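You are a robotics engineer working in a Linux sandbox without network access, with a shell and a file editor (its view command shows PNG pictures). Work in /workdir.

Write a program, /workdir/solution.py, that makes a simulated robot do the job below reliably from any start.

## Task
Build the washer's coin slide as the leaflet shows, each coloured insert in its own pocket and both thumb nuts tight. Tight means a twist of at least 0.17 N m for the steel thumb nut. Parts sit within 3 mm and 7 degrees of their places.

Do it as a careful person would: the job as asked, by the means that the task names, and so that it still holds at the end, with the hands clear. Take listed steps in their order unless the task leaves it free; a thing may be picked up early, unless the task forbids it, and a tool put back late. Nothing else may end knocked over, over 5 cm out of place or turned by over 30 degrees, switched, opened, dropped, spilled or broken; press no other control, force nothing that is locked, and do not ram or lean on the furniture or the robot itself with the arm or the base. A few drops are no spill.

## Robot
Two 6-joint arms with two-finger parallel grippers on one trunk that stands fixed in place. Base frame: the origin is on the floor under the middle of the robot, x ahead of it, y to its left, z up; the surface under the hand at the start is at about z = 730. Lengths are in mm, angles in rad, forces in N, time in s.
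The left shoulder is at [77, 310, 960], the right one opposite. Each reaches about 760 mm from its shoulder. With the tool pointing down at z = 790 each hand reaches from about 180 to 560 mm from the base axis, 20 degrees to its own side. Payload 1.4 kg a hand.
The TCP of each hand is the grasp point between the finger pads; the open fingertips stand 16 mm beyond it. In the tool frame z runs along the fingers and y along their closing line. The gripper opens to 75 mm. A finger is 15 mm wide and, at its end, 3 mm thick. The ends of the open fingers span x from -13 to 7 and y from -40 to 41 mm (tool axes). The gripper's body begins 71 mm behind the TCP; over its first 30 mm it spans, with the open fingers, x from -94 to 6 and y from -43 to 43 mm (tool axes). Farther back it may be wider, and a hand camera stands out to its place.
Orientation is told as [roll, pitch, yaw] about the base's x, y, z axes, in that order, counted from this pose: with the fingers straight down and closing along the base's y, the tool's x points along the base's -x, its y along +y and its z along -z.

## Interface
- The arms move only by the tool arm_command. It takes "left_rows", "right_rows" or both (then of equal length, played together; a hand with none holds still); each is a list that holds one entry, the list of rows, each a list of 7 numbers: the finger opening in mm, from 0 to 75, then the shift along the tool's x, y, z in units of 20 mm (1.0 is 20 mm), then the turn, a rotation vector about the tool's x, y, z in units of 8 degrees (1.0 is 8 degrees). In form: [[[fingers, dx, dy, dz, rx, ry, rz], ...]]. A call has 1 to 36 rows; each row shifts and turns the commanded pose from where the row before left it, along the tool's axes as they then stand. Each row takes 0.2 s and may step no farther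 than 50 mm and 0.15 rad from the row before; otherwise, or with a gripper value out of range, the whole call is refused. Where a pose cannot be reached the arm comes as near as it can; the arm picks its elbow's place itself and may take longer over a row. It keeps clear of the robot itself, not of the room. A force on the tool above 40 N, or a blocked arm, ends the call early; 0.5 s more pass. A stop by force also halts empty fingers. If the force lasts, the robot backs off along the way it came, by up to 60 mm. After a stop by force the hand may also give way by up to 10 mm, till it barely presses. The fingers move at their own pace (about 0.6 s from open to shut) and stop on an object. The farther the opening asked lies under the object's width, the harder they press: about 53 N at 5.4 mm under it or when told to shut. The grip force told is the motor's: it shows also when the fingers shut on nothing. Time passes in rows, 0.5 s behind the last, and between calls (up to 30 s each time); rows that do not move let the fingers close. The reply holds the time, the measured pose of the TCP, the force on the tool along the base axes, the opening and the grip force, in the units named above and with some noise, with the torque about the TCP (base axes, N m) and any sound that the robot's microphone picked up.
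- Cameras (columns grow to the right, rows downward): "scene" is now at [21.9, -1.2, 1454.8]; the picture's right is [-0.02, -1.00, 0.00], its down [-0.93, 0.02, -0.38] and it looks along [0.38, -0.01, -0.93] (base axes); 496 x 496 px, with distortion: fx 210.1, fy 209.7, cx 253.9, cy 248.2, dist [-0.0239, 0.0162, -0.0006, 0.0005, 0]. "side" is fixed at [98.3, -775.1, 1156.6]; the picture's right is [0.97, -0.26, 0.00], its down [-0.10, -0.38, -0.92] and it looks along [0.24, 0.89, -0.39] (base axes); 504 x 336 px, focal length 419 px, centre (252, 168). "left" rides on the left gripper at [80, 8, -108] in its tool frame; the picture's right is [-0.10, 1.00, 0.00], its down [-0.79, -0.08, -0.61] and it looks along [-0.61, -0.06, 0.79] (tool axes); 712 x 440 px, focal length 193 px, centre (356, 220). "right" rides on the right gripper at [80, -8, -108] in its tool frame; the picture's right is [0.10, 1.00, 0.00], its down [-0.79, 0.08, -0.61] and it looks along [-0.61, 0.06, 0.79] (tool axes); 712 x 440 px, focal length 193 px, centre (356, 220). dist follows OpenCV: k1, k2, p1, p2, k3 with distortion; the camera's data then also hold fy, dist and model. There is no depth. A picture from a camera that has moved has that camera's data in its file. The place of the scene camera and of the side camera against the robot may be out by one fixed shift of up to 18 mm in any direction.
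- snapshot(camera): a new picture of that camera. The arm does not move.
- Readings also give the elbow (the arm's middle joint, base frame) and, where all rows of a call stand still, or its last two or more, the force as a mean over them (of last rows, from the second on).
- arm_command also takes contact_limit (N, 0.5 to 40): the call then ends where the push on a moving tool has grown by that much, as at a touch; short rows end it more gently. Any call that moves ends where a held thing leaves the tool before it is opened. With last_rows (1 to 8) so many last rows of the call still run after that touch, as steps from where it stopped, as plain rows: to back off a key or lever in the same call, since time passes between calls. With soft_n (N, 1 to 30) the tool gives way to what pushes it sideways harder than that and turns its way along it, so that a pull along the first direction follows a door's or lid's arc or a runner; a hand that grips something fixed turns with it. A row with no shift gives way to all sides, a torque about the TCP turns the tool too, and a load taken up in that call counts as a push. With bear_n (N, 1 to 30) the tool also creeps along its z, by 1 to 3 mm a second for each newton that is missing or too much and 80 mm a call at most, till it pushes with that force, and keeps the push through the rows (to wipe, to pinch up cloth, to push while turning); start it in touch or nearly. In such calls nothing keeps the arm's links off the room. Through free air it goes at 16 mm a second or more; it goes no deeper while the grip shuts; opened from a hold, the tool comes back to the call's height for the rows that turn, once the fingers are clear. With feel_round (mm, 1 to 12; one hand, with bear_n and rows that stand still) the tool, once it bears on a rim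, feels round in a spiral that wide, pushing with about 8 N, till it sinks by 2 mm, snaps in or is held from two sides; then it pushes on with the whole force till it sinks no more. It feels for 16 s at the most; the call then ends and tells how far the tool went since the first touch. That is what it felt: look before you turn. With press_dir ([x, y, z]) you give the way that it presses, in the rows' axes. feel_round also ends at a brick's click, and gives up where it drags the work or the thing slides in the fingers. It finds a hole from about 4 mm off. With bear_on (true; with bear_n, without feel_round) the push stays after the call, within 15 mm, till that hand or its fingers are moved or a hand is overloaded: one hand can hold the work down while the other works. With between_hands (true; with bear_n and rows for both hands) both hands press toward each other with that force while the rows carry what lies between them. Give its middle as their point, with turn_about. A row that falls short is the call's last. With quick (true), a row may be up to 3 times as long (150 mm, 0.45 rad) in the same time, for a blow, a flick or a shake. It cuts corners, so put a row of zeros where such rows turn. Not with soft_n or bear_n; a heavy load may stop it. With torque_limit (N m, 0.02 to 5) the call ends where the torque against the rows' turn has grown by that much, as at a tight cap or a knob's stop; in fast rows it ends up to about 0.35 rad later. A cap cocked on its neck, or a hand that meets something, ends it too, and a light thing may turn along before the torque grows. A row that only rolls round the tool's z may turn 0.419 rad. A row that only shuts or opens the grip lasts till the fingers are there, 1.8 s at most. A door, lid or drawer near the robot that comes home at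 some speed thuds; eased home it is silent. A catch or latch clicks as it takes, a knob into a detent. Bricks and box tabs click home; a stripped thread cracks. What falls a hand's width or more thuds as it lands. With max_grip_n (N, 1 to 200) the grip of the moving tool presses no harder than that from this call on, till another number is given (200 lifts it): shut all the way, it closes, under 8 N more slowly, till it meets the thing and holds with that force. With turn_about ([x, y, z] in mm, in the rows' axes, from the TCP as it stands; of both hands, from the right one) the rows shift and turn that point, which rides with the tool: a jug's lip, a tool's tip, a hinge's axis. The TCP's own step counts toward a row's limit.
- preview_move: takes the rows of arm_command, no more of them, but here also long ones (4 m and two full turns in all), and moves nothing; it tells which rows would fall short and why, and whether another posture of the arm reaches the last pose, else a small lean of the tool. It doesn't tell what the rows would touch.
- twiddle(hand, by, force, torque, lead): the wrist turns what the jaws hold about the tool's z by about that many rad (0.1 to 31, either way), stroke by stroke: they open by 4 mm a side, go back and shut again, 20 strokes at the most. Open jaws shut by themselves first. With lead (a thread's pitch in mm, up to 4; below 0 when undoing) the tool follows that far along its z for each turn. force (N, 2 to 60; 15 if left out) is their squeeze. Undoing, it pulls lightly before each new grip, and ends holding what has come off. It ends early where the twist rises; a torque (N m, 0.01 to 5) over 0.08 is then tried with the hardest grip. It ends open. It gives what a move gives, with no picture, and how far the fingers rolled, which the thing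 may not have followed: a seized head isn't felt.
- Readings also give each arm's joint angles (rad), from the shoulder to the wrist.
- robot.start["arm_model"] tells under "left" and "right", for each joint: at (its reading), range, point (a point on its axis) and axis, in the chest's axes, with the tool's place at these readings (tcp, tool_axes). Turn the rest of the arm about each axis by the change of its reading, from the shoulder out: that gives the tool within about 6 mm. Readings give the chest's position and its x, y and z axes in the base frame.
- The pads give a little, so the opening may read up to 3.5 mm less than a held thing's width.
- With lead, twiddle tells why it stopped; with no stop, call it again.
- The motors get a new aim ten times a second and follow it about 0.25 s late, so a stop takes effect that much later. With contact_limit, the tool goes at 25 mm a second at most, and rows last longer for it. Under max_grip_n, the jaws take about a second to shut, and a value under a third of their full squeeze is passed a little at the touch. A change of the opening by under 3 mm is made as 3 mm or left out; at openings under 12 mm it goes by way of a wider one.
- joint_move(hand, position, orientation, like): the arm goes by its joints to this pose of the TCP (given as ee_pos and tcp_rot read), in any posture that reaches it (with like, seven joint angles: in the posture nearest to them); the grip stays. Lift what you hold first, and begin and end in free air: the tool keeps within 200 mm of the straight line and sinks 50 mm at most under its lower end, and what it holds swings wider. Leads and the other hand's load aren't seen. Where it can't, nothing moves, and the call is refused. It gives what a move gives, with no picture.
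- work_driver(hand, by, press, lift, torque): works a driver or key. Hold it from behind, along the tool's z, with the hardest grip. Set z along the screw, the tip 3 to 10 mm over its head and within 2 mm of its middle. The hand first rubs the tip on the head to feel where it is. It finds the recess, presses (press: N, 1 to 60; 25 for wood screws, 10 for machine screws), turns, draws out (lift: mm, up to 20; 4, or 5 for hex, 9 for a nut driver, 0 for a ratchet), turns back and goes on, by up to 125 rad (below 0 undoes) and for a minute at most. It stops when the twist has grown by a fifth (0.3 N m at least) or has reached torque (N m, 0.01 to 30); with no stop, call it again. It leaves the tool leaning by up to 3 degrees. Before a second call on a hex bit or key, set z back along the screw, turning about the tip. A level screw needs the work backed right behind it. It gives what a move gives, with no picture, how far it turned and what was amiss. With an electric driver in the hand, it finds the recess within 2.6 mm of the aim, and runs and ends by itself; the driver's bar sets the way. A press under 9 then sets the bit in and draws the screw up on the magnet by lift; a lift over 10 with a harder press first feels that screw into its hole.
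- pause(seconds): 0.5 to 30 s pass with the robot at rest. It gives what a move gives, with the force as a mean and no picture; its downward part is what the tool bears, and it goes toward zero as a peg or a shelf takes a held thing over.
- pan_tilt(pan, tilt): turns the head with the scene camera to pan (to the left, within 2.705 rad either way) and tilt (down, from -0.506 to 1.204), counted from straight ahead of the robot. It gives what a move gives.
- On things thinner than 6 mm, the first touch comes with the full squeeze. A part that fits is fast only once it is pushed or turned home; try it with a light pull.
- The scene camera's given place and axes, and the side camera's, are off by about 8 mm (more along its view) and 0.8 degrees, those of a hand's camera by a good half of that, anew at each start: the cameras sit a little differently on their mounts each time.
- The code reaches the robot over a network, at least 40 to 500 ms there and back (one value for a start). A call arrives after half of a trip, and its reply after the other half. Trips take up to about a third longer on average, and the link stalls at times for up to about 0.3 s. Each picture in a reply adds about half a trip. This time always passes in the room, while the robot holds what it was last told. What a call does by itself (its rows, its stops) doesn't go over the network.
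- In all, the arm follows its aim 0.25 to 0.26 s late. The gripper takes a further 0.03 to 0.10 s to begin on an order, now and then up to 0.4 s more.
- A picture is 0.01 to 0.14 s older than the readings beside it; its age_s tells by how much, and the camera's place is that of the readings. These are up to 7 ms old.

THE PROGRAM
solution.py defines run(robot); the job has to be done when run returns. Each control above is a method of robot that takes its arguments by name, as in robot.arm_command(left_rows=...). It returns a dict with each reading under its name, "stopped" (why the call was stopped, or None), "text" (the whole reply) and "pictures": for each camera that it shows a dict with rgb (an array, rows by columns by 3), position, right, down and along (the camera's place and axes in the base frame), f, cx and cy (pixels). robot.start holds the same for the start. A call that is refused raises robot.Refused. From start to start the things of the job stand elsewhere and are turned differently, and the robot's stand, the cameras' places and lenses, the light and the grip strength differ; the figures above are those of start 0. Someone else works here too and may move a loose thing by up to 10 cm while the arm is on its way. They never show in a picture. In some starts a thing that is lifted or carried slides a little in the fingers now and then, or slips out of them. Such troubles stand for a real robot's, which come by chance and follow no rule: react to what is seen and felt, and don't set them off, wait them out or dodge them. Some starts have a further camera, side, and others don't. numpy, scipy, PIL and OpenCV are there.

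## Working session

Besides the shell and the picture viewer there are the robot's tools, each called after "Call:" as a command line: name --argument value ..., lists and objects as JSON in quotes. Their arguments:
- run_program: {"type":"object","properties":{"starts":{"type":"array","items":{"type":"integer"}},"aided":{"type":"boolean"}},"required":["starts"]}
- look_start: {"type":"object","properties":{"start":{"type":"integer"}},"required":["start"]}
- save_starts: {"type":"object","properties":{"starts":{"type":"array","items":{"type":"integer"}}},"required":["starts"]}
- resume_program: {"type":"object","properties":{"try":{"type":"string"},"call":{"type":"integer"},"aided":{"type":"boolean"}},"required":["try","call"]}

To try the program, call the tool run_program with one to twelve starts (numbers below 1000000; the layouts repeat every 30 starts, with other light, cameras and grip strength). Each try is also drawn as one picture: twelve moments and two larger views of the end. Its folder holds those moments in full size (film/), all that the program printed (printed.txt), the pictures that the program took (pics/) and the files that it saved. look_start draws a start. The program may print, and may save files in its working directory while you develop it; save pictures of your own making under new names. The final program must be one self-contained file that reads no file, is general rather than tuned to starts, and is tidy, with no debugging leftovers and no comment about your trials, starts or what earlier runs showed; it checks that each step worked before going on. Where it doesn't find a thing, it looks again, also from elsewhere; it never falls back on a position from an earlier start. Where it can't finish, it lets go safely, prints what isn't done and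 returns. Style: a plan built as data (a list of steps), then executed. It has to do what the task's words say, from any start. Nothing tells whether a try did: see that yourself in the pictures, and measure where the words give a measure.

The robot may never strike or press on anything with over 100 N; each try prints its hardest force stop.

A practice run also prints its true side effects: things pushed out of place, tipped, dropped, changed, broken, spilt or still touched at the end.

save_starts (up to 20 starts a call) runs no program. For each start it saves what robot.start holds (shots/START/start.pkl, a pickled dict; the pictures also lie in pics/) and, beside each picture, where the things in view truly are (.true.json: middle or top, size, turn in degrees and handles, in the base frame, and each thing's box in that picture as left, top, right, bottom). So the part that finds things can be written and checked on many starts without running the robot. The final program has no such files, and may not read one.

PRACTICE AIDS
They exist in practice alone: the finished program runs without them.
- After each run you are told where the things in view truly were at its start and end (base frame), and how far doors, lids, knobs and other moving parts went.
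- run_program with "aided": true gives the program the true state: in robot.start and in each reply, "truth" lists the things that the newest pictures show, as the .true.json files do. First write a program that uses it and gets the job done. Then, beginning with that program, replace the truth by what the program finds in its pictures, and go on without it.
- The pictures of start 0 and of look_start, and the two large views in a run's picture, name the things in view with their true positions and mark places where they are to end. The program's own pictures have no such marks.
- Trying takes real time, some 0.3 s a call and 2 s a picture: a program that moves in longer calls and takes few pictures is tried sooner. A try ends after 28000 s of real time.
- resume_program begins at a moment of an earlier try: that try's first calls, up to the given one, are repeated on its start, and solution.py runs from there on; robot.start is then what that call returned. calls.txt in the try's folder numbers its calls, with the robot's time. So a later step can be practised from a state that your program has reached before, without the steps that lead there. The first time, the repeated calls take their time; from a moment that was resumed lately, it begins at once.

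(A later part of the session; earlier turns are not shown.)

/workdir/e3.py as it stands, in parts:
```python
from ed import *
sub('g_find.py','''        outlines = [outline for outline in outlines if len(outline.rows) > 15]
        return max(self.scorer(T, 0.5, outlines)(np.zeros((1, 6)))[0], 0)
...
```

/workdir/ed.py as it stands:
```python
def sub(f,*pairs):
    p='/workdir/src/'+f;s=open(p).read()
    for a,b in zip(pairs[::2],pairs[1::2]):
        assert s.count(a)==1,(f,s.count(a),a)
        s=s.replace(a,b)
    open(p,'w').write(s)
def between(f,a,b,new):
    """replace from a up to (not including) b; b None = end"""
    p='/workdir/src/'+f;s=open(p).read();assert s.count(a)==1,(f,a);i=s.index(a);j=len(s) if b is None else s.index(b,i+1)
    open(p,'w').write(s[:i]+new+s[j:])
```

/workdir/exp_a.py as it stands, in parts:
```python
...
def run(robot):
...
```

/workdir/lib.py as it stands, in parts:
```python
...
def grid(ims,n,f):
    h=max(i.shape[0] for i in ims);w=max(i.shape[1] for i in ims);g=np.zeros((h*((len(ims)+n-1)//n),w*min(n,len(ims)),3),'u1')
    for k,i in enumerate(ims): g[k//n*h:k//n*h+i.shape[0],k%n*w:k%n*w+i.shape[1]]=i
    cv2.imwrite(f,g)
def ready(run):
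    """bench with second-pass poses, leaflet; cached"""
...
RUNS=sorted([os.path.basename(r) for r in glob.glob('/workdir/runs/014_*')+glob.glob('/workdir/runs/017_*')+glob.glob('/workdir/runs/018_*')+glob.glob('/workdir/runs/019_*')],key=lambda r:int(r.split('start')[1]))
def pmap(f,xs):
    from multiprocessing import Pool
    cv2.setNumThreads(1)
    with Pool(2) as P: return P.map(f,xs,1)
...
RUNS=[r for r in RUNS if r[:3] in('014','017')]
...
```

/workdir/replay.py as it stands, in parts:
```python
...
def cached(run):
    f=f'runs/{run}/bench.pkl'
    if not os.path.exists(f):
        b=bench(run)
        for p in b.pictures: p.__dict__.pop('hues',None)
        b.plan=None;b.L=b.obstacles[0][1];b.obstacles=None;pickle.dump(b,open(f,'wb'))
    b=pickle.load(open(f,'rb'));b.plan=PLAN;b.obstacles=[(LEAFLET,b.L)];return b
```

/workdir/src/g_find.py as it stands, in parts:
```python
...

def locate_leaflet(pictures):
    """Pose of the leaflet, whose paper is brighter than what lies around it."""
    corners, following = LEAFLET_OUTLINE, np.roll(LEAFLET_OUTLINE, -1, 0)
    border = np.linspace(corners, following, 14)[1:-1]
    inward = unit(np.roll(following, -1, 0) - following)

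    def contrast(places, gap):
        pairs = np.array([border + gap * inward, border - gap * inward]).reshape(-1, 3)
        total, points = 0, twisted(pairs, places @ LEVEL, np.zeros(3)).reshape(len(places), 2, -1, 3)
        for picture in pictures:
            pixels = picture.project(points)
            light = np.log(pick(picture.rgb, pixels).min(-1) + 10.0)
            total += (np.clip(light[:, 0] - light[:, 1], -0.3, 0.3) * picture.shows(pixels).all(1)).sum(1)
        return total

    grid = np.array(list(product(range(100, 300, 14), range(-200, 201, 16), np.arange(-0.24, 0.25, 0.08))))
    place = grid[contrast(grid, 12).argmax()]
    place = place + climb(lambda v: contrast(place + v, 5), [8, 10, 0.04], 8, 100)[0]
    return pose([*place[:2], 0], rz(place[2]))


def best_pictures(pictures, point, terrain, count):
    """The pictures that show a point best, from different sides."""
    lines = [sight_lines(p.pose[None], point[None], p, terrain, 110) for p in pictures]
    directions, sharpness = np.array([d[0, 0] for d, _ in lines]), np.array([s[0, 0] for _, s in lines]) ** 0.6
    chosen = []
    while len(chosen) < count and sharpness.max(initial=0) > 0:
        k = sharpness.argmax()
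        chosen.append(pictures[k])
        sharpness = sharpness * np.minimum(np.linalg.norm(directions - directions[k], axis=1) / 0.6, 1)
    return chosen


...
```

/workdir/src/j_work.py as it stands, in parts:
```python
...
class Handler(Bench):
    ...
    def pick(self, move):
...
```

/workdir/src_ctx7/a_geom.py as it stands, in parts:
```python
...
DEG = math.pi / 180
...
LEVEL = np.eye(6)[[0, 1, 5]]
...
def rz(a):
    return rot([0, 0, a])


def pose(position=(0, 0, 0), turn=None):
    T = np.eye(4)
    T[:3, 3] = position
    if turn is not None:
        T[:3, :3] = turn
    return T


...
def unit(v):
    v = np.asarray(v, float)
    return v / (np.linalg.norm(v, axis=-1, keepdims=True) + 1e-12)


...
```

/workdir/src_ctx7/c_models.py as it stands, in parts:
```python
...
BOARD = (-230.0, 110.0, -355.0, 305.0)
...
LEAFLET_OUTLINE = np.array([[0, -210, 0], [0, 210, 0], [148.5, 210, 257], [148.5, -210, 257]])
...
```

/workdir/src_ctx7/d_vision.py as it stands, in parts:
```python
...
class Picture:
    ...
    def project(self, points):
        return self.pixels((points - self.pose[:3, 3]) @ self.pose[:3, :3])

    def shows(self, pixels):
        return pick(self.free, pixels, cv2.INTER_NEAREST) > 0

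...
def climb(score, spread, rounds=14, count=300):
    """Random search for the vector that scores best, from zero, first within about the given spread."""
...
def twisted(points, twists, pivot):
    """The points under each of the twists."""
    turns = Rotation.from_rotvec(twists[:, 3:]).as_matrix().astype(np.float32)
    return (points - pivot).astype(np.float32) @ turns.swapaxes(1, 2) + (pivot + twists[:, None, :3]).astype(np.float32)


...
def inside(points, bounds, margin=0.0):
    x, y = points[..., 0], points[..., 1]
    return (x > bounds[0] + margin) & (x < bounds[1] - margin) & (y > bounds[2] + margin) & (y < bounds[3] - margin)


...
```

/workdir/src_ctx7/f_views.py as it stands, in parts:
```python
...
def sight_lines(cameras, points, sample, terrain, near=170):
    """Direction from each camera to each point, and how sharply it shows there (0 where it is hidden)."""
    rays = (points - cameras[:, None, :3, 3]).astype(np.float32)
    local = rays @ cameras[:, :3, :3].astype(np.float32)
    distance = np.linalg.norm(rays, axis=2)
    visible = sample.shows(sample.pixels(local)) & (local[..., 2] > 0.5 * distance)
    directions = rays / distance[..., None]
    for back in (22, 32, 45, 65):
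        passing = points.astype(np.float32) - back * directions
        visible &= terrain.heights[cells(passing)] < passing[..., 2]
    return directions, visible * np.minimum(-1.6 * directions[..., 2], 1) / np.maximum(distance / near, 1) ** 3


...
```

```bash
cd /workdir && cat src/d_vision.py; cat ed.py t27.py; ls runs
```

```text
# ---------------------------------------------------------------- pictures

class Picture:
    """A picture with the pose of its camera: as told by the robot, and as worked out in the work frame."""

    numbers = itertools.count()

    def __init__(self, data):
        self.number = next(self.numbers)
        self.rgb = np.ascontiguousarray(data["rgb"])
        self.focal = np.array([data["f"], data.get("fy", data["f"])], float)
        self.centre = np.array([data["cx"], data["cy"]]) - 0.5
        self.distortion = data.get("dist")
        u, _, v = np.linalg.svd(np.column_stack([data["right"], data["down"], data["along"]]))
        self.told = pose(data["position"], u @ v)
        self.pose = self.told
        self.free = np.ones(self.rgb.shape[:2], np.uint8)
        self.thin_edges, self.wood = None, np.zeros(3)

    def pixels(self, local):
        """Where points given in the camera's own axes show."""
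        flat = local[..., :2] / np.maximum(local[..., 2:], 1.0)
        if self.distortion is not None:
            r2 = np.minimum((flat * flat).sum(-1, keepdims=True), 3.0)
            flat = flat * (1 + self.distortion[0] * r2 + self.distortion[1] * r2 * r2)
        return flat * self.focal + self.centre

    def project(self, points):
        return self.pixels((points - self.pose[:3, 3]) @ self.pose[:3, :3])

    def shows(self, pixels):
        return pick(self.free, pixels, cv2.INTER_NEAREST) > 0

    def around(self, point, radius):
        """The cut-out that shows a ball about the point, with its scale there in pixels per mm."""
        cut = copy.copy(self)
        corners = self.project(point + radius * np.array(list(product((-1, 1), repeat=3))))
        size = np.array(self.rgb.shape[1::-1])
        low = np.clip(corners.min(0) - 6, 0, size - 12).astype(int)
        high = np.clip(corners.max(0) + 6, low + 12, size).astype(int)
        cut.rgb, cut.free = (np.ascontiguousarray(a[low[1]:high[1], low[0]:high[0]]) for a in (self.rgb, self.free))
        cut.centre, cut.thin_edges = self.centre - low, None
        cut.scale = self.focal[0] / max((point - self.pose[:3, 3]) @ self.pose[:3, 2], 60)
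        return cut

    def tints(self, pixels):
        """Redness, blueness and brightness at the pixels, against the board's wood."""
        r, g, b = np.moveaxis(np.log(pick(self.rgb, pixels).astype(np.float32) + 10), -1, 0)
        return np.stack([r - g, b - g, g], -1) - self.wood

    def grain(self, blur):
        """Twice the direction across the picture's edges, as two channels, smeared over blur pixels."""
        if self.thin_edges is None:
            image = cv2.GaussianBlur(np.sqrt(255 * self.rgb.astype(np.float32) + 2000), (0, 0), 0.7)
            gx, gy = (cv2.Sobel(image, -1, dx, 1 - dx, scale=0.125) for dx in (1, 0))
            doubled = np.dstack([(gx * gx - gy * gy).sum(2), 2 * (gx * gy).sum(2)])
            size, angle = cv2.cartToPolar(doubled[..., 0].copy(), doubled[..., 1].copy())
            rows, columns = np.indices(size.shape, np.float32)
            dx, dy = np.cos(angle / 2), np.sin(angle / 2)
            ridge = np.all([size >= cv2.remap(size, columns + s * dx, rows + s * dy, cv2.INTER_LINEAR)
                            for s in (-1, 1)], 0)
            self.thin_edges = (doubled * (ridge * self.free / (size + 25))[..., None]).astype(np.float16)
        return cv2.GaussianBlur(self.thin_edges.astype(np.float32), (0, 0), blur) * (2.5 * blur)

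    def mask(self, bodies, margin):
        """Rules out the parts of the picture that bodies, posed in the camera's axes, fill."""
        self.free = np.zeros_like(self.free)
        self.free[margin:-margin, margin:-margin] = 1
        for shape, T in bodies:
            for _, corners, _, _ in shape.solids:
                fill(self.free, self, apply(T, corners), margin)


def fill(image, picture, corners, margin, nearest=8.0):
    """Blanks what a convex solid covers; its corners are in the camera's axes."""
    ahead, behind = corners[corners[:, 2] >= nearest], corners[corners[:, 2] < nearest]
    if len(ahead):
        cuts = [a + (b - a) * (a[2] - nearest) / (a[2] - b[2]) for a in ahead for b in behind]
        outline = cv2.convexHull(np.round(picture.pixels(np.vstack([ahead] + cuts))).astype(np.int32))
        cv2.fillConvexPoly(image, outline, 0)
        cv2.polylines(image, [outline], True, 0, 2 * margin + 1)


def pick(image, pixels, interpolation=cv2.INTER_LINEAR):
    """The image's values at pixels (..., 2); zero outside it."""
    flat = np.asarray(pixels, np.float32).reshape(-1, 2)
    padded = np.zeros((len(flat) // 256 + 1, 256, 2), np.float32)
    padded.reshape(-1, 2)[:len(flat)] = flat
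    values = np.concatenate([cv2.remap(image, padded[i:i + 16384], None, interpolation)
                             for i in range(0, len(padded), 16384)])
    return values.reshape((-1,) + image.shape[2:])[:len(flat)].reshape(np.shape(pixels)[:-1] + image.shape[2:])


class Outline:
    """The bits of a body's edges that one picture shows."""

    def __init__(self, picture, shape, T, others=(), reach=np.inf):
        eye = picture.pose[:3, 3]
        rows = shape.seen_from(apply(inv(T), eye))
        points = apply(T, rows[:, :3])
        keep = picture.shows(picture.project(points)) & (np.linalg.norm(points - eye, axis=1) < reach)
        for other, place in others:
            back = inv(place)
            keep[keep] = ~other.hides(apply(back, points[keep]), apply(back, eye), 0.7)
        self.picture, self.rows, self.share = picture, rows[keep], keep.mean()

    def template(self, T):
        """The bits of edge as points, with the grain that each should lie on, weighted by its length."""
        points = apply(T, self.rows[:, :3])
        along = (self.picture.project(points + 0.1 * self.rows[:, 3:6] @ T[:3, :3].T) - self.picture.project(points)) * 10
        x, y = unit(along).T
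        return points, np.c_[y * y - x * x, -2 * x * y] * np.linalg.norm(along, axis=1, keepdims=True) * self.rows[:, 6:7]

    def measure(self, T, pivot, spread):
        """Looks for the edges near where they should be.

        Gives the pixels that each bit moves per unit of a twist of the body, how far off it is, its weight,
        and the length of edge that it stands for."""
        picture, camera = self.picture, self.picture.pose
        points = apply(T, self.rows[:, :3])
        local = (points - camera[:3, 3]) @ camera[:3, :3]
        pixels = picture.pixels(local)
        along = (picture.pixels(local + 0.1 * self.rows[:, 3:6] @ T[:3, :3].T @ camera[:3, :3]) - pixels) * 10
        extent = np.minimum(1.0, np.linalg.norm(along, axis=1) * self.rows[:, 6] / 2.5) * self.rows[:, 7]
        along = unit(along)
        normal = np.c_[-along[:, 1], along[:, 0]]
        offset, strength = nearest_edge(picture.rgb, pixels, normal, along, spread)
        depth = np.maximum(local[:, 2:], 1.0)
        slope = np.c_[normal, -(normal * local[:, :2]).sum(1, keepdims=True) / depth] * picture.focal[0] / depth
        slope = slope @ camera[:3, :3].T
        weight = extent * np.minimum(strength / 20, 1) / (1 + (offset / (1.5 * spread)) ** 2) ** 2
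        return np.c_[slope, np.cross(points - pivot, slope)], offset, weight, extent


def nearest_edge(rgb, pixels, normal, along, spread):
    """Offset along the normal, and strength, of the likeliest step in colour near each pixel."""
    reach = math.ceil(max(2.5, 2.5 * spread))
    offsets = np.arange(-reach - 1, reach + 1.1, 0.5)
    line = pixels[:, None] + offsets[:, None] * normal[:, None]
    profile = sum(pick(rgb, line + s * along[:, None], cv2.INTER_CUBIC).astype(np.float32) for s in (-0.9, 0, 0.9))
    step = np.linalg.norm(profile[:, 2:] - profile[:, :-2], axis=2) / 3
    middle, offsets = step[:, 1:-1], offsets[2:-2]
    peak = (middle > step[:, 2:]) & (middle >= step[:, :-2]) & (middle > 5)
    score = peak * np.sqrt(middle) * np.exp(-0.5 * (offsets / (1.3 * spread)) ** 2)
    rows, best = np.arange(len(pixels)), score.argmax(1)
    a, b, c = step[rows, best], step[rows, best + 1], step[rows, best + 2]
    found = score[rows, best] > 0
    return found * (offsets[best] + 0.25 * (a - c) / np.minimum(a - 2 * b + c, -1e-6)), found * b


EDGE_NOISE = 0.9


def edge_equations(sightings, pivot, spread):
    """Normal equations of a twist that all the (outline, pose) pairs share, and the share of edge that fits."""
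    J, offset, weight, extent = (np.concatenate(x) for x in
                                 zip(*(outline.measure(T, pivot, spread) for outline, T in sightings)))
    weighted = J.T * weight / max(EDGE_NOISE, spread) ** 2 / (1 + weight.sum() / len(sightings) / 150)
    return weighted @ J, weighted @ offset, (weight.sum() + 5) / (extent.sum() + 14)


def spreads(widest):
    """Search widths in pixels, narrowing from the widest."""
    return [s for s in (8, 6, 4.5, 3.3, 2.4, 1.7, 1.2) if s <= widest] + [0.9, 0.6, 0.6]


def align_camera(picture, bodies, others, expected, doubt):
    """Moves the picture's camera so that the bodies' edges fit; doubt is the covariance of its expected pose."""
    pivot, prior = picture.pose[:3, 3].copy(), np.linalg.inv(doubt)
    for k, spread in enumerate(spreads(np.clip(2 * pixel_doubt(picture, doubt), 1.7, 3.3))):
        if k == 0 or (k % 3 == 0 and spread > 1):
            sightings = [(Outline(picture, shape, T, others + [b for b in bodies if b[1] is not T], 480), T)
                         for shape, T in bodies]
        H, b, fit = edge_equations(sightings, pivot, spread)
        step = np.linalg.solve(H + prior, -b - prior @ twist_between(picture.pose, expected, pivot))
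        picture.pose = nudged(picture.pose, step, pivot)
    return H, -b - H @ step, fit


RANDOM = np.random.default_rng(0)


def climb(score, spread, rounds=14, count=300):
    """Random search for the vector that scores best, from zero, first within about the given spread."""
    mean, root = np.zeros(len(spread)), np.diag(spread)
    for _ in range(rounds):
        tried = mean + RANDOM.standard_normal((count, len(spread))) @ root.T
        scores = score(tried)
        elite = tried[np.argsort(-scores)[:count // 8]]
        root = np.linalg.cholesky(0.75 * np.cov(elite.T) + 0.25 * root @ root.T)
        mean = elite.mean(0)
    return mean, scores.max()


def twisted(points, twists, pivot):
    """The points under each of the twists."""
    turns = Rotation.from_rotvec(twists[:, 3:]).as_matrix().astype(np.float32)
    return (points - pivot).astype(np.float32) @ turns.swapaxes(1, 2) + (pivot + twists[:, None, :3]).astype(np.float32)


# ---------------------------------------------------------------- finding the board

def inside(points, bounds, margin=0.0):
    x, y = points[..., 0], points[..., 1]
    return (x > bounds[0] + margin) & (x < bounds[1] - margin) & (y > bounds[2] + margin) & (y < bounds[3] - margin)


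def board_pattern():
    """Points on the table, the board and the housing, with how warm and how green each should look."""
    coarse = np.array(list(product(np.arange(-251, 160, 17.0), np.arange(-436, 390, 17.0), [0.0])))
    fine = np.array(list(product(np.arange(-75, 76, 10.0), np.arange(-152, 125, 10.0), [7.9])))
    points = np.vstack([coarse[~inside(coarse, PLINTH, -15)], fine])
    board, plinth, steel = inside(points, BOARD), inside(points, PLINTH), inside(points, HOUSING)
    points[:, 2] = np.select([steel, plinth, board], [FLOOR_Z, 7.9, 0], TABLE_Z)
    return points, np.c_[board & ~plinth, plinth & ~steel].astype(np.float32)


def match_board(picture, twists):
    """How well the colours of the board's pattern, under each twist of the work frame, agree with the picture."""
    if not hasattr(picture, "hues"):
        r, g, b = np.log(cv2.GaussianBlur(picture.rgb.astype(np.float32), (0, 0), 1.5) + 12).transpose(2, 0, 1)
        picture.hues = np.dstack([r - b, np.maximum(g - r - np.median(g - r), 0), picture.free.astype(np.float32)])
    points, expected = board_pattern()
    seen = pick(picture.hues, picture.project(twisted(points, twists, np.zeros(3))))
    weight = seen[..., 2:] / (seen[..., 2:].sum(1, keepdims=True) + 1e-6)
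    a, b = (x - (weight * x).sum(1, keepdims=True) for x in (seen[..., :2], expected))
    agreement = (weight * a * b).sum(1) / np.sqrt((weight * a * a).sum(1) * (weight * b * b).sum(1) + 1e-9)
    return agreement @ [0.7, 0.3] * np.minimum(seen[..., 2].mean(1) * 5, 1)


def locate_board(picture):
    """Pose of the work frame in the base frame, from the head's picture, and how well it agrees."""
    picture.pose = pose([-480, 0, -BOARD_HEIGHT]) @ picture.told
    grid = np.array(list(product(range(-200, 201, 25), range(-350, 351, 25), [0], [0], [0], (-0.2, 0, 0.2))), float)
    best = grid[np.concatenate([match_board(picture, part) for part in np.array_split(grid, 6)]).argmax()]
    step, agreement = climb(lambda v: match_board(picture, best + v @ LEVEL), [15, 15, 0.08], 8, 120)
    return pose([480, 0, BOARD_HEIGHT]) @ nudged(np.eye(4), best + step @ LEVEL, np.zeros(3)), agreement


def pixel_doubt(picture, doubt):
    return picture.focal[0] * math.sqrt(np.trace(doubt[:3, :3]) / 220 ** 2 + np.trace(doubt[3:, 3:])) / 1.6


def rough_camera_pose(picture, doubt):
    """Brings a hand camera's pose near enough for the edges to be fitted."""
    start, root, found = picture.pose, np.linalg.cholesky(doubt), np.zeros(6)
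    lever = np.eye(6)
    lever[:3, 3:] = np.cross(np.eye(3), -start[:3, 3]).T
    to_twist, width = -(lever @ root).T, pixel_doubt(picture, doubt)
    for blur in (b for b in (9.0, 4.5, 2.2) if b < width):
        points, expected = Outline(picture, FIXTURE, np.eye(4), reach=480).template(np.eye(4))
        keep = slice(None, None, len(points) // 400 + 1)
        points, expected, grain, now = points[keep], expected[keep], picture.grain(blur), found
        expected = (expected / (np.linalg.norm(expected, axis=1).sum() + 1e-9)).astype(np.float32).ravel()

        def score(v):
            seen = np.clip(pick(grain, picture.project(twisted(points, v @ to_twist, np.zeros(3)))), -1, 1)
            hues = match_board(picture, v @ to_twist) if blur > 8 else 0
            return seen.reshape(len(v), -1) @ expected + hues - 0.004 * ((now + v) ** 2).sum(1)

        step = climb(score, np.full(6, min(1.0, 3 * blur / width)), 12, 240)[0]
        found = found + step
        picture.pose = inv(nudged(np.eye(4), step @ to_twist, np.zeros(3))) @ picture.pose


def locate_fingers(pictures, mount, opening):
    """Where the camera truly sits on the gripper, from the still outline of the fingers in several pictures."""
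    blend = copy.copy(pictures[0])
    grey = np.mean([p.rgb.mean(2) for p in pictures], 0)
    blend.rgb = np.repeat(np.sqrt(255 * grey).astype(np.uint8)[..., None], 3, 2)
    blend.pose, blend.free = mount, np.ones_like(blend.free)
    outline = Outline(blend, gripper_shape(opening), np.eye(4))
    outline.rows = gripper_shape(opening).edges
    points, pivot = outline.rows[:, :3], mount[:3, 3]
    along = unit(blend.project(points + outline.rows[:, 3:6]) - blend.project(points))
    outward = np.c_[along[:, 1], -along[:, 0]] * -np.sign(points[:, 1:2])
    tips = np.where(points[:, 2] > 11, 3.0, 1.0)
    spread, found = np.r_[[5.0] * 3, [0.008] * 3], np.zeros(6)
    for blur, share in ((3.0, 1.0), (1.0, 0.3)):
        image = cv2.GaussianBlur(np.log(grey + 5).astype(np.float32), (0, 0), blur)

        def score(v):
            pixels = blend.project(twisted(points, -found - v, pivot))
            contrast = pick(image, pixels + blur * outward) - pick(image, pixels - blur * outward)
            return contrast @ tips / tips.sum() - 0.002 * (((found + v) / spread) ** 2).sum(1)

        found = found + climb(score, share * spread)[0]
    blend.pose, prior = nudged(mount, found, pivot), np.diag(spread ** -2)
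    for width in spreads(1.2):
        H, b, fit = edge_equations([(outline, np.eye(4))], pivot, width)
        step = np.linalg.solve(H + prior, -b - prior @ twist_between(blend.pose, mount, pivot))
        blend.pose = nudged(blend.pose, step, pivot)
    return twist_between(blend.pose, mount, pivot), H, fit
def sub(f,*pairs):
    p='/workdir/src/'+f;s=open(p).read()
    for a,b in zip(pairs[::2],pairs[1::2]):
        assert s.count(a)==1,(f,s.count(a),a)
        s=s.replace(a,b)
    open(p,'w').write(s)
def between(f,a,b,new):
    """replace from a up to (not including) b; b None = end"""
    p='/workdir/src/'+f;s=open(p).read();assert s.count(a)==1,(f,a);i=s.index(a);j=len(s) if b is None else s.index(b,i+1)
    open(p,'w').write(s[:i]+new+s[j:])
from lib import *
WANT=[COVER,CARRIER,PLATE,BLUE,GREEN,SPRING,SPRING,YELLOW,YELLOW,RATCHET,BLACK,BLACK]+[ROLLER]*4+[NUT,NUT]
def go(run,show=False):
    b=ready(run);s=int(run.split('start')[1]);del LOG[:];t1=time.time()
    b.discover(SCATTER,b.pictures,[(PLATE,np.r_[HOLDER,21])]);miss=b.missing();tp=true_parts(s);bad=[];ims=[];terr=b.terrain()
    for p in b.parts:
        tilt=round(math.acos(np.clip(p.T[2,2],-1,1))/DEG)
        if p.kind is NUT:
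            flag=tilt>3 or p.fit<.33
            if flag: bad.append(f'nut {p.middle().round()} t{tilt} f{p.fit:.2f}')
        else:
            e,c,yaw,tl=min(((np.linalg.norm(c-p.middle()),c,yaw,tl) for k,c,yaw,tl in tp if k is p.kind),key=lambda x:x[0])
            if p.kind is SPRING: tilt=abs(90-tilt)
            if p.kind is ROLLER: tilt=min(tilt,180-tilt)
            dy=abs(wrap(math.atan2(p.T[1,0],p.T[0,0])-yaw))/DEG if p.kind in(COVER,CARRIER) else 0
            flag=e>6 or abs(tilt-tl)>8 or p.fit<.3 or dy>5
            if flag: bad.append(f'{p.kind.name[:7]} e{e:.0f} t{tilt}/{tl} f{p.fit:.2f}')
        if flag:
            ims+=[lab(zoomed(q,[p.body()],p.middle(),p.kind.radius*2.2+14,130),f'{s} {p.kind.name[:8]}') for q in (best_pictures(b.pictures,p.middle(),b.terrain(p),3)*3)[:2]]
    wrong=[(l[3].fit,l[0].name) for l in LOG if not any(p.kind is l[0] and np.linalg.norm(p.middle()-l[3].middle())<p.kind.radius for p in b.parts)]
    print(s,'%.0fs'%(time.time()-t1),len(LOG),'MISS',[k.name for k in miss],'| '.join(bad),'| false %.2f %s'%max(wrong),flush=True)
    pickle.dump(dict(parts=[(p.kind.name,p.T,p.fit,p.tint) for p in b.parts]),open(f'runs/{run}/found.pkl','wb'))
    return ims
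if __name__=='__main__':
    grid(sum(pmap(go,sys.argv[1:] or RUNS),[])[:96],12,'v/a.png')
004_start0
005_start0
005_start1
005_start2
005_start3
006_start0
007_start0
008_start0
008_start12
008_start21
008_start5
009_start1
009_start2
009_start3
009_start4
010_start6
011_start6
012_start6
013_start10
013_start7
013_start8
013_start9
014_start1
014_start3
014_start5
014_start8
015_start2
015_start8
016_start2
016_start8
017_start0
017_start10
017_start11
017_start12
017_start13
017_start14
017_start15
017_start2
017_start4
017_start6
017_start7
017_start9
018_start2
018_start6
019_start2
019_start6
020_start12
020_start14
020_start2
021_start12
022_start14
022_start2
023_start31
023_start35
```

View /workdir/v/a.png

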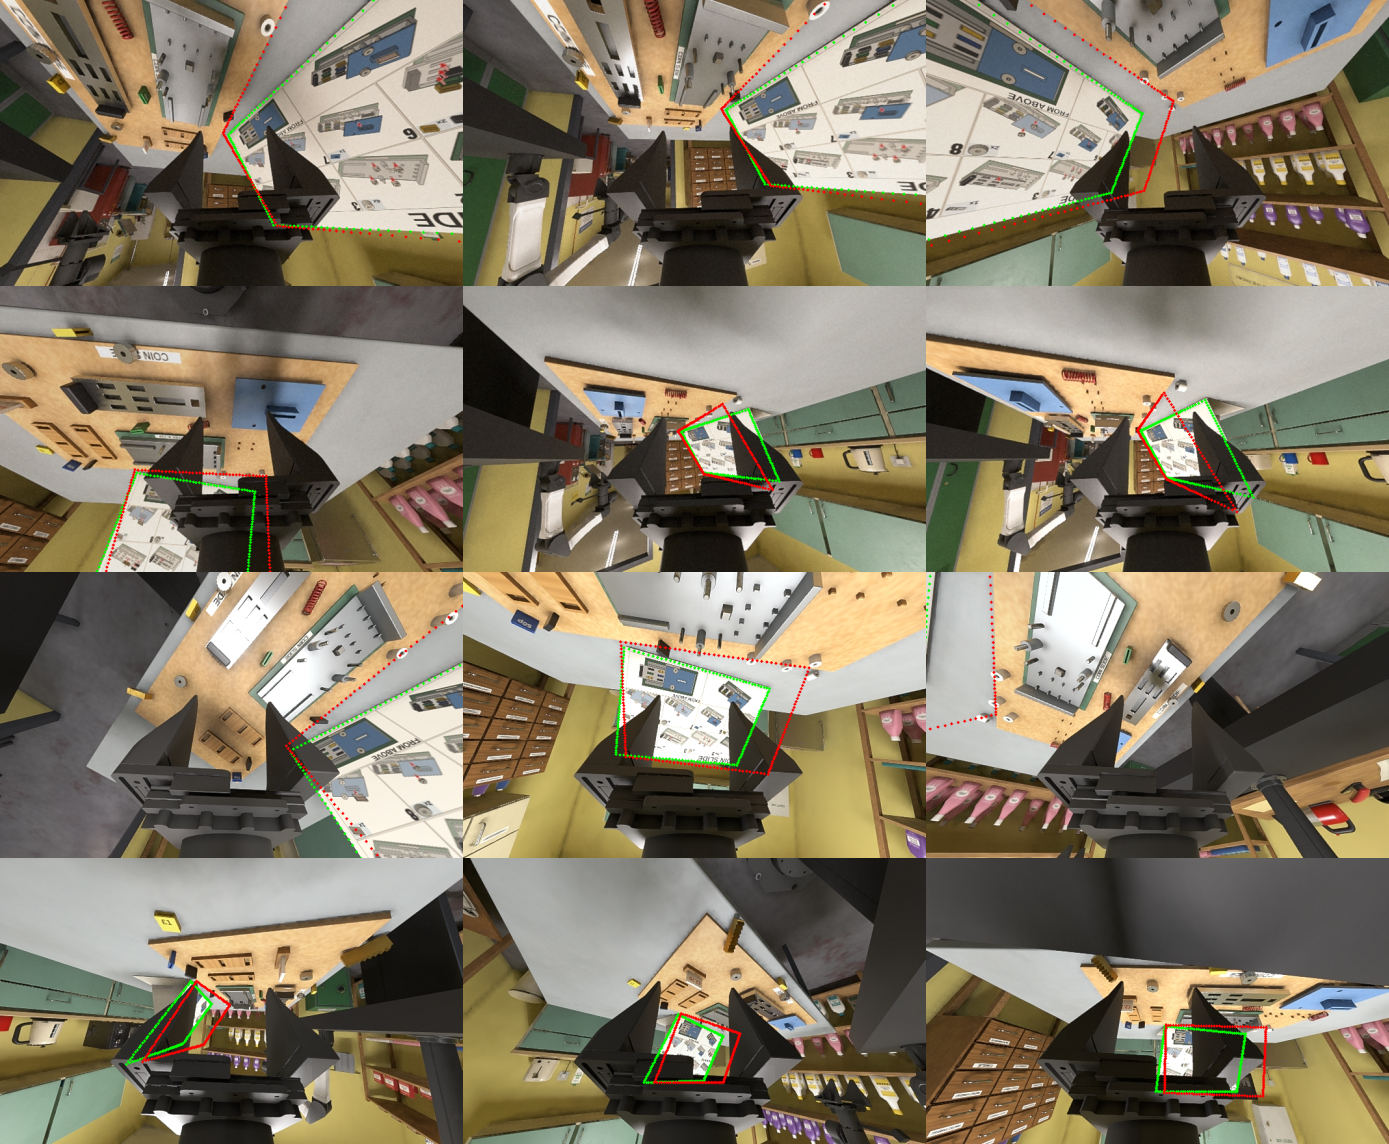

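```bash
cd /workdir && export OMP_NUM_THREADS=1 OPENBLAS_NUM_THREADS=1 && cp -r src src_ctx8 && cat > e1.py <<'EOF'
from ed import *
between('g_find.py','def locate_leaflet','def best_pictures','''def locate_leaflet(pictures):
    """Pose of the leaflet, whose paper is brighter than what lies around it, on all four sides."""
    corners, following = LEAFLET_OUTLINE, np.roll(LEAFLET_OUTLINE, -1, 0)
    border = np.linspace(corners, following, 14)[1:-1]
    inward = unit(np.roll(following, -1, 0) - following)

    def contrast(places, gap):
        pairs = np.array([border + gap * inward, border - gap * inward])
        points = twisted(pairs.reshape(-1, 3), places @ LEVEL, np.zeros(3)).reshape((-1,) + pairs.shape)
        total, count, off_board = 0, 30, ~inside(points[:, 1], BOARD, -8)
        for picture in pictures:
            pixels = picture.project(points)
            light, seen = np.log(pick(picture.rgb, pixels).min(-1) + 10.0), picture.shows(pixels).all(1)
            total += (np.clip(light[:, 0] - light[:, 1], -0.3, 0.3) * seen * off_board).sum(1)
            count += seen.sum(1)
        return np.log(np.maximum(total / count, -0.05) + 0.1).sum(1)

    def refined(place):
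        for gap in (8, 3):
            step, score = climb(lambda v: contrast(place + v, gap), np.array([1.2, 1.2, 0.006]) * gap, 6, 80)
            place = place + step
        return score, place

    grids = (np.array(list(product(range(116, 290, 12), range(-200, 201, 14), [yaw]))) for yaw in np.arange(-7, 8) * 0.06)
    best = np.array([grid[contrast(grid, 12).argmax()] for grid in grids])
    place = max(map(refined, best[np.argsort(-contrast(best, 12))[:5]]), key=lambda x: x[0])[1]
    return pose([*place[:2], 0], rz(place[2]))


''')
sub('f_views.py','np.minimum(-1.6 * directions[..., 2], 1)','np.clip(-1.6 * directions[..., 2], 0, 1)')
EOF
python e1.py && cat > t58.py <<'EOF'
from replay import *
def go(run):
    b=cached(run) if run[:3]>'020' else ready(run);t=time.time();L=locate_leaflet(b.pictures)
    f=lambda L:np.r_[L[:2,3],math.atan2(L[1,0],L[0,0])/DEG].round(1)
    print(run,f(b.L),f(L),'%.1fs'%(time.time()-t),flush=True)
pmap(go,['023_start31','023_start35']+RUNS)
EOF
python t58.py
```

```text
023_start31 [111.9  39.3   0.5] [179.2  34.5 -13.3] 2.1s
017_start0 [165.7 -32.    2. ] [164.2 -34.    2.4] 2.3s
014_start1 [180.4  31.3 -13.1] [178.4  31.5 -12.6] 2.1s
017_start2 [161.9  55.7  -0.1] [159.5  54.1  -0.2] 2.2s
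014_start3 [153.6  -6.6   4.1] [151.8  -8.5   3.9] 2.1s
023_start35 [165.7  -7.2 -10.2] [165.6  -7.2 -10.2] 2.5s
017_start4 [159.7 -94.8  -6.1] [157.6 -97.2  -6. ] 2.1s
014_start5 [167.5  -7.8 -10.4] [166.1  -8.2 -10.1] 2.1s
017_start6 [143.4  26.    0.6] [141.6  24.3   0.7] 2.1s
017_start7 [175.1 -78.7   0.4] [173.3 -80.7   0.7] 2.2s
014_start8 [172.6  53.4  -1.6] [170.7  52.5  -1.2] 2.1s
017_start9 [164.8  -0.7   3.9] [162.7  -2.6   4.6] 2.1s
017_start10 [169.3  30.4  -0.3] [167.7  29.    0.1] 2.2s
017_start11 [180.2 -15.3  -5.8] [179.5 -15.1  -5.7] 2.1s
017_start12 [144.8 -94.4  -0.6] [142.7 -97.4  -0.4] 2.2s
017_start13 [176.9 -14.5  -7. ] [175.2 -15.2  -6.7] 2.1s
017_start14 [172.2 -14.7   4.3] [171.1 -16.    4.7] 2.1s
017_start15 [181.8 -22.1  -4.1] [180.6 -22.8  -3.9] 2.1s
```

```bash
cd /workdir && grep -h " inspect " runs/02[0-3]*/notes.txt | cut -c1-200
```

```text
193 inspect ratchet bar 0.33 0.38 [-0.20 -0.10 -0.78] [0.29 0.01 0.96] [0.32 0.02 0.95] #80(0.76) #81(0.69) #82(0.74) T[1 1 0.3] tilt18
282 inspect ratchet bar 0.24 0.37 [0.18 -0.28 0.07] [-0.00 0.00 1.00] [0.00 0.00 1.00] #113(0.67) #114(0.65) #115(0.73) T[1 0 -0.6] tilt0
122 inspect chute cover 0.36 0.46 [0.13 -0.10 0.08] [0.37 0.03 0.93] [0.37 0.03 0.93] #60(0.46) #61(0.51) #62(0.48) T[-3 -0 0.2] tilt22
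62 inspect guide roller 0.26 0.55 [0.00 -0.61 -0.19] [0.03 0.02 1.00] [0.00 0.00 1.00] #31(0.61) #32(0.57) #33(0.55) T[2 -1 -0.0] tilt0
90 inspect guide roller 0.28 0.53 [-0.50 -0.40 0.12] [-1.00 -0.03 0.00] [-1.00 -0.04 -0.00] #43(0.71) #44(0.63) #45(0.62) T[2 -2 0.1] tilt90
121 inspect guide roller 0.19 0.16 [-0.63 -0.34 -0.00] [-1.00 0.05 0.00] [-1.00 0.06 0.00] #57(0.72) #58(0.65) #59(0.64) T[354 -52 10.2] tilt0
209 inspect guide roller 0.17 0.13 [-2.20 -2.35 -2.26] [-1.00 0.05 0.00] [-0.95 0.23 0.20] #106(0.63) #107(0.68) #108(0.73) T[89 8 2.5] tilt180
233 inspect guide roller 0.27 0.11 [12 -14 -4] [-0.26 0.03 0.97] [-0.84 0.37 0.40] #120(0.70) #121(0.64) #122(0.60) T[32 -61 -21.5] tilt0
250 inspect guide roller 0.19 0.19 [1.42 -0.07 -1.59] [-0.94 0.34 -0.00] [-0.90 0.42 0.06] #130(0.64) #131(0.69) #132(0.68) T[83 -13 1.6] tilt180
264 inspect guide roller 0.19 0.19 [-0.05 0.19 0.14] [-0.90 0.42 0.06] [-0.90 0.42 0.09] #135(0.68) #136(0.70) #137(0.62) T[83 -13 1.5] tilt180
275 inspect guide roller 0.19 0.17 [-0.00 0.07 -0.01] [-0.90 0.42 0.09] [-0.90 0.42 0.11] #140(0.69) #141(0.67) #142(0.63) T[83 -13 1.5] tilt180
289 inspect guide roller 0.20 0.16 [9 -15 -3] [-0.99 -0.01 -0.12] [-1.00 0.03 -0.00] #149(0.72) #150(0.71) #151(0.64) T[-3 35 -6.5] tilt180
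528 inspect guide roller 0.15 0.11 [3 -11 1] [-1.00 -0.06 0.00] [-0.46 -0.06 0.88] #279(0.75) #280(0.76) #281(0.60) T[67 71 -9.6] tilt180
552 inspect guide roller 0.17 0.15 [-0 -15 -27] [-0.18 -0.03 0.98] [-1.00 -0.03 -0.00] #293(0.73) #294(0.70) #295(0.67) T[-4 -26 0.3] tilt180
568 inspect guide roller 0.15 0.13 [3.66 -1.77 -2.00] [-0.01 0.00 1.00] [-0.99 0.11 0.01] #303(0.60) #304(0.64) #305(0.64) T[2 -2 -1.4] tilt0
635 inspect ratchet bar 0.38 0.49 [-0.37 -0.33 -0.17] [0.32 -0.17 0.93] [0.32 -0.18 0.93] #332(0.72) #333(0.74) #334(0.69) T[1 1 -1.0] tilt21
742 inspect yellow insert 0.30 0.53 [-0.20 1.22 0.12] [-1.00 -0.00 -0.00] [-1.00 -0.00 0.00] #374(0.56) #375(0.65) #376(0.71) T[2 -1 -0.1] tilt90
780 inspect yellow insert 0.40 0.62 [-0.10 0.60 -0.11] [0.00 0.00 1.00] [0.00 -0.00 1.00] #388(0.81) #389(0.56) #390(0.56) T[1 -1 -0.5] tilt0
896 inspect yellow insert 0.23 0.63 [0.39 0.41 0.20] [0.00 1.00 0.00] [0.00 1.00 0.00] #431(0.65) #432(0.71) #433(0.69) T[-1 -0 -0.2] tilt90
928 inspect yellow insert 0.48 0.49 [0.65 0.02 0.49] [-0.00 0.00 1.00] [-0.01 -0.01 1.00] #444(0.69) #445(0.65) #446(0.63) T[1 -1 -0.9] tilt0
1173 inspect price plate 0.38 0.61 [-0.51 -0.26 -0.12] [-0.00 -0.01 1.00] [0.00 -0.00 1.00] #508(0.74) #509(0.74) #510(0.63) T[0 0 -0.1] tilt0
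116 inspect guide roller 0.30 0.41 [0.20 -0.25 -0.02] [0.00 0.00 1.00] [0.00 -0.00 1.00] #51(0.75) #52(0.51) #53(0.52) T[2 -1 0.0] tilt0
227 inspect ratchet bar 0.36 0.61 [0.06 -0.33 0.09] [0.00 1.00 -0.00] [-0.00 1.00 -0.00] #92(0.77) #93(0.72) #94(0.57) T[0 1 -0.2] tilt90
271 inspect ratchet bar 0.28 0.43 [-0.10 -0.37 0.32] [0.00 0.00 1.00] [0.00 -0.01 1.00] #108(0.70) #109(0.62) #110(0.60) T[1 -1 -1.6] tilt0
365 inspect yellow insert 0.33 0.59 [-0.10 0.04 0.04] [-0.00 0.00 1.00] [-0.00 0.00 1.00] #144(0.55) #145(0.58) #146(0.84) T[1 -0 -0.5] tilt0
453 inspect yellow insert 0.32 0.60 [-0.43 -0.47 0.08] [0.00 -0.00 1.00] [-0.00 -0.00 1.00] #178(0.82) #179(0.75) #180(0.61) T[1 -0 -0.5] tilt0
666 inspect thumb nut 0.34 0.33 [-0.14 0.03 -0.08] [-1.00 0.05 -0.00] [-1.00 0.03 -0.00] #242(0.63) #243(0.55) #244(0.49)
715 inspect thumb nut 0.26 0.41 [0.43 0.24 -0.38] [-1.00 0.06 0.02] [-1.00 0.04 0.00] #262(0.51) #263(0.62) #264(0.57)
747 inspect thumb nut 0.60 0.53 [0.32 0.29 -0.24] [0.00 0.00 1.00] [-0.01 0.02 1.00] #275(0.70) #276(0.68) #277(0.64)
```

```bash
cd /workdir && grep "MOVE\|MISHAP\|searched\|missing\|UNFIN\|TIME\|REST\|gone\|SLID\|STROKES" runs/023_start35/notes.txt | cut -c1-170; grep " refit " runs/023_start35/notes.txt | tail -50 | cut -c1-150 | grep -v "^$" | awk 'NR>0' | head -60; ls runs/023_start35 runs/023_start35/film
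```

```text
54 missing []
54 MOVE guide roller left [-100 -2 9] True True 1.01 18.00 [-0.50 0.00 -0.87] [-0.50 -0.00 -0.87]
88 TIME 226 34
88 MOVE guide roller left [-42 295 9] True True 1.53 18.00 [-0.61 0.00 -0.79] [-0.61 0.00 -0.79]
110 TIME 276 36
116 MOVE guide roller left [108 245 9] True True 1.18 18.00 [-0.61 -0.00 -0.79] [-0.61 -0.00 -0.79]
140 TIME 345 38
140 MOVE guide roller left [-256 210 -1] False True 5.62 18.00 [0.00 0.00 -1.00] [-0.00 -0.00 -1.00]
163 MOVE guide roller left [-173 282 9] True True 2.05 18.00 [0.60 0.00 -0.80] [-0.79 -0.00 -0.61]
187 TIME 448 47
187 MOVE coin carrier right [-155 -30 24] True True 0.36 13.20 [-0.38 -0.00 -0.92] [-0.38 0.00 -0.92]
221 TIME 531 49
227 MOVE ratchet bar right [-195 -374 -4] True True 2.88 51.00 [0.61 -0.00 -0.79] [-0.79 -0.00 -0.61]
244 SLID [-0.9 0.0 -1.3|-0.0 4.0 0.0]
271 TIME 685 55
271 MOVE return spring left [-33 221 7] True True 2.56 15.00 [-0.13 0.00 -0.99] [-0.13 0.26 -0.96]
293 TIME 740 57
293 MOVE return spring left [59 273 8] True True 1.27 15.00 [-0.39 -0.00 -0.92] [-0.38 -0.00 -0.92]
320 TIME 806 60
320 MOVE black insert right [10 -171 13] True True 4.38 8.00 [-0.71 -0.00 -0.71] [-0.71 -0.00 -0.71]
359 TIME 906 62
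365 MOVE yellow insert right [12 -330 14] True True 0.91 26.00 [-0.50 -0.00 -0.87] [-0.50 -0.00 -0.87]
397 TIME 1002 66
397 MOVE blue insert left [-212 -214 14] True True 1.65 26.00 [-0.50 0.00 -0.87] [-0.50 -0.00 -0.87]
422 TIME 1062 68
422 MOVE green insert right [-90 -78 14] True True 0.87 26.00 [-0.38 -0.00 -0.92] [-0.38 -0.00 -0.92]
447 TIME 1123 70
453 MOVE yellow insert right [-51 -327 14] True True 0.88 26.00 [-0.50 -0.00 -0.86] [-0.50 -0.00 -0.87]
473 SLID [0.8 0.0 1.9|0.1 8.0 -0.0]
478 TIME 1203 73
478 MOVE black insert right [-94 -369 4] True True 0.67 26.00 [-0.38 -0.00 -0.92] [-0.38 -0.00 -0.92]
517 SLID [0.3 0.0 0.9|-0.0 -2.8 0.0]
522 TIME 1284 76
529 MOVE chute cover left [-150 191 21] True True 0.43 51.80 [-0.38 0.00 -0.92] [-0.38 0.00 -0.92]
562 TIME 1407 81
562 MOVE thumb nut left [-98 -195 11] True True 0.90 24.60 [-0.50 0.00 -0.87] [-0.50 -0.00 -0.87]
584 STROKES left 90.00 [-0.56 0.00 -0.83]
659 TIME 2620 88
666 MOVE thumb nut left [-248 -137 2] False True 4.74 24.60 [-0.00 -0.00 -1.00] [0.00 0.00 -1.00]
685 MOVE thumb nut left [-119 197 13] True True 1.23 24.60 [-0.62 0.00 -0.78] [0.79 0.00 -0.61]
695 MISHAP the thumb nut slipped
709 searched [-249 8 72 329] []
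715 MOVE thumb nut left [-135 214 12] True True 1.59 24.60 [-0.71 -0.00 -0.71] [0.71 0.00 -0.71]
747 STROKES left 160.00 [-0.43 0.00 -0.90]
798 TIME 3904 110
798 MOVE price plate left [-122 -290 21] True True 1.42 5.00 [-0.71 0.00 -0.71] [-0.71 -0.00 -0.71]
818 TIME 3954 112
824 STROKES left 130.00 [-0.43 0.00 -0.90]
401 refit blue insert 0.54 [0.19 -0.31 0.04] #159(0.65) T[1 0 -0.6] tilt0
404 refit blue insert 0.54 [0.06 -0.06 0.02] #160(0.66) T[1 0 -0.6] tilt0
422 refit blue insert 0.50 [0.32 -0.41 -0.22] #167(0.66) T[2 -1 0.3] tilt0
426 refit green insert 0.60 [0.22 -0.08 -0.05] #168(0.57) T[2 -0 -0.5] tilt0
429 refit green insert 0.47 [-0.16 0.07 -0.03] #169(0.56) T[2 -0 -0.5] tilt0
447 refit green insert 0.53 [0.89 0.39 0.48] #176(0.64) T[1 -1 -0.4] tilt0
456 refit yellow insert 0.54 [0.43 0.06 -0.11] #181(0.69) T[0 -0 -0.4] tilt0
459 refit yellow insert 0.48 [0.03 -0.13 -0.12] #182(0.70) T[0 -0 -0.3] tilt0
462 refit yellow insert 0.50 [0.03 -0.13 -0.08] #183(0.70) T[0 -0 -0.2] tilt0
478 refit yellow insert 0.32 [0.80 0.43 -0.11] #190(0.54) T[2 -1 0.2] tilt0
481 refit black insert 0.52 [-0.09 -0.11 -0.22] #191(0.64) T[0 -0 -0.3] tilt0
484 refit black insert 0.56 [0.17 0.19 -0.13] #192(0.61) T[-0 -1 -0.2] tilt0
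486 refit black insert 0.57 [-0.04 0.11 -0.09] #193(0.61) T[-0 -1 -0.1] tilt0
522 refit black insert 0.45 [0.92 -0.06 0.52] #207(0.64) T[1 -1 -0.4] tilt0
529 refit coin carrier 0.37 [0.40 0.25 0.23] #209(0.69) #210(0.61) #211(0.62) T[1 -1 0.6] tilt0
529 refit blue insert 0.43 [0.30 -0.23 -0.60] #209(0.69) #210(0.61) #211(0.62) T[1 -1 0.9] tilt0
529 refit green insert 0.45 [0.14 -0.01 0.13] #209(0.69) #210(0.61) #211(0.62) T[1 -1 -0.5] tilt0
529 refit return spring 0.50 [0.30 0.25 0.58] #209(0.69) #210(0.61) #211(0.62) T[2 -0 -0.3] tilt0
529 refit return spring 0.36 [0.49 -0.23 0.04] #209(0.69) #210(0.61) #211(0.62) T[1 -1 -0.0] tilt17
529 refit yellow insert 0.41 [-0.07 -0.02 0.32] #209(0.69) #210(0.61) #211(0.62) T[1 -1 -0.2] tilt0
529 refit yellow insert 0.49 [0.28 0.24 0.71] #209(0.69) #210(0.61) #211(0.62) T[1 -1 -0.5] tilt0
529 refit ratchet bar 0.40 [-0.12 -0.01 0.04] #209(0.69) #210(0.61) #211(0.62) T[2 -1 -1.6] tilt0
529 refit black insert 0.50 [-0.14 -0.24 0.11] #209(0.69) #210(0.61) #211(0.62) T[1 -1 -0.5] tilt0
529 refit black insert 0.49 [0.05 -0.20 -0.16] #209(0.69) #210(0.61) #211(0.62) T[1 -1 -0.8] tilt0
529 refit guide roller 0.53 [0.10 0.23 0.14] #209(0.69) #210(0.61) #211(0.62) T[2 -1 -0.1] tilt180
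529 refit guide roller 0.39 [-0.12 0.52 -0.02] #209(0.69) #210(0.61) #211(0.62) T[1 -1 0.1] tilt0
529 refit guide roller 0.41 [-0.02 -0.06 0.20] #209(0.69) #210(0.61) #211(0.62) T[1 -1 0.1] tilt0
529 refit guide roller 0.52 [-0.20 0.37 0.21] #209(0.69) #210(0.61) #211(0.62) T[2 -0 0.1] tilt0
532 refit chute cover 0.74 [0.08 0.42 0.08] #212(0.64) T[2 -0 -0.0] tilt0
536 refit chute cover 0.65 [0.03 -0.19 0.01] #213(0.62) T[2 -0 -0.0] tilt0
562 refit chute cover 0.61 [-0.26 0.22 0.22] #222(0.57) T[2 -1 -0.4] tilt0
565 refit thumb nut 0.43 [-0.01 0.25 0.04] #223(0.67)
568 refit thumb nut 0.45 [0.10 0.01 -0.03] #224(0.68)
584 refit thumb nut 0.37 [-0.03 -0.00 -0.02] #230(0.73)
670 refit thumb nut 0.43 [0.15 -0.24 0.07] #245(0.63)
673 refit thumb nut 0.37 [-0.03 -0.42 0.03] #246(0.61)
685 refit thumb nut 0.26 [0.80 0.10 0.76] #251(0.63)
688 refit thumb nut 0.48 [0.49 0.03 -0.94] #252(0.63)
692 refit thumb nut 0.42 [0.30 -0.17 0.03] #253(0.66)
718 refit thumb nut 0.50 [0.25 -0.10 -0.14] #265(0.69)
722 refit thumb nut 0.36 [3.23 -5.30 -0.08] #266(0.65)
725 refit thumb nut 0.43 [0.04 -0.26 -0.16] #267(0.67)
741 refit thumb nut 0.60 [0.20 -0.41 -0.67] #273(0.71)
801 refit price plate 0.40 [0.09 -0.56 0.09] #284(0.73) T[0 0 -0.1] tilt0
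804 refit price plate 0.47 [0.05 0.04 0.13] #285(0.75) T[0 0 -0.2] tilt0
818 refit price plate 0.44 [0.10 0.02 0.14] #291(0.60) T[2 -1 -0.6] tilt0
824 refit chute cover 0.41 [0.22 0.41 -0.27] #293(0.63) #294(0.72) #295(0.71) T[2 -1 -0.2] tilt0
824 refit price plate 0.52 [0.16 -0.53 -0.03] #293(0.63) #294(0.72) #295(0.71) T[2 -1 -0.5] tilt0
824 refit thumb nut 0.42 [0.68 -0.21 -0.94] #293(0.63) #294(0.72) #295(0.71)
824 refit thumb nut 0.44 [0.15 -0.17 -0.77] #293(0.63) #294(0.72) #295(0.71)
runs/023_start35:
bench.pkl
calls.txt
film
film.png
log.pkl
notes.txt
pics
printed.txt
solution.py

runs/023_start35/film:
00_0s.png
01_50s.png
02_107s.png
03_177s.png
04_277s.png
05_431s.png
06_668s.png
07_871s.png
08_1080s.png
09_1268s.png
10_1575s.png
11_1854s.png
```

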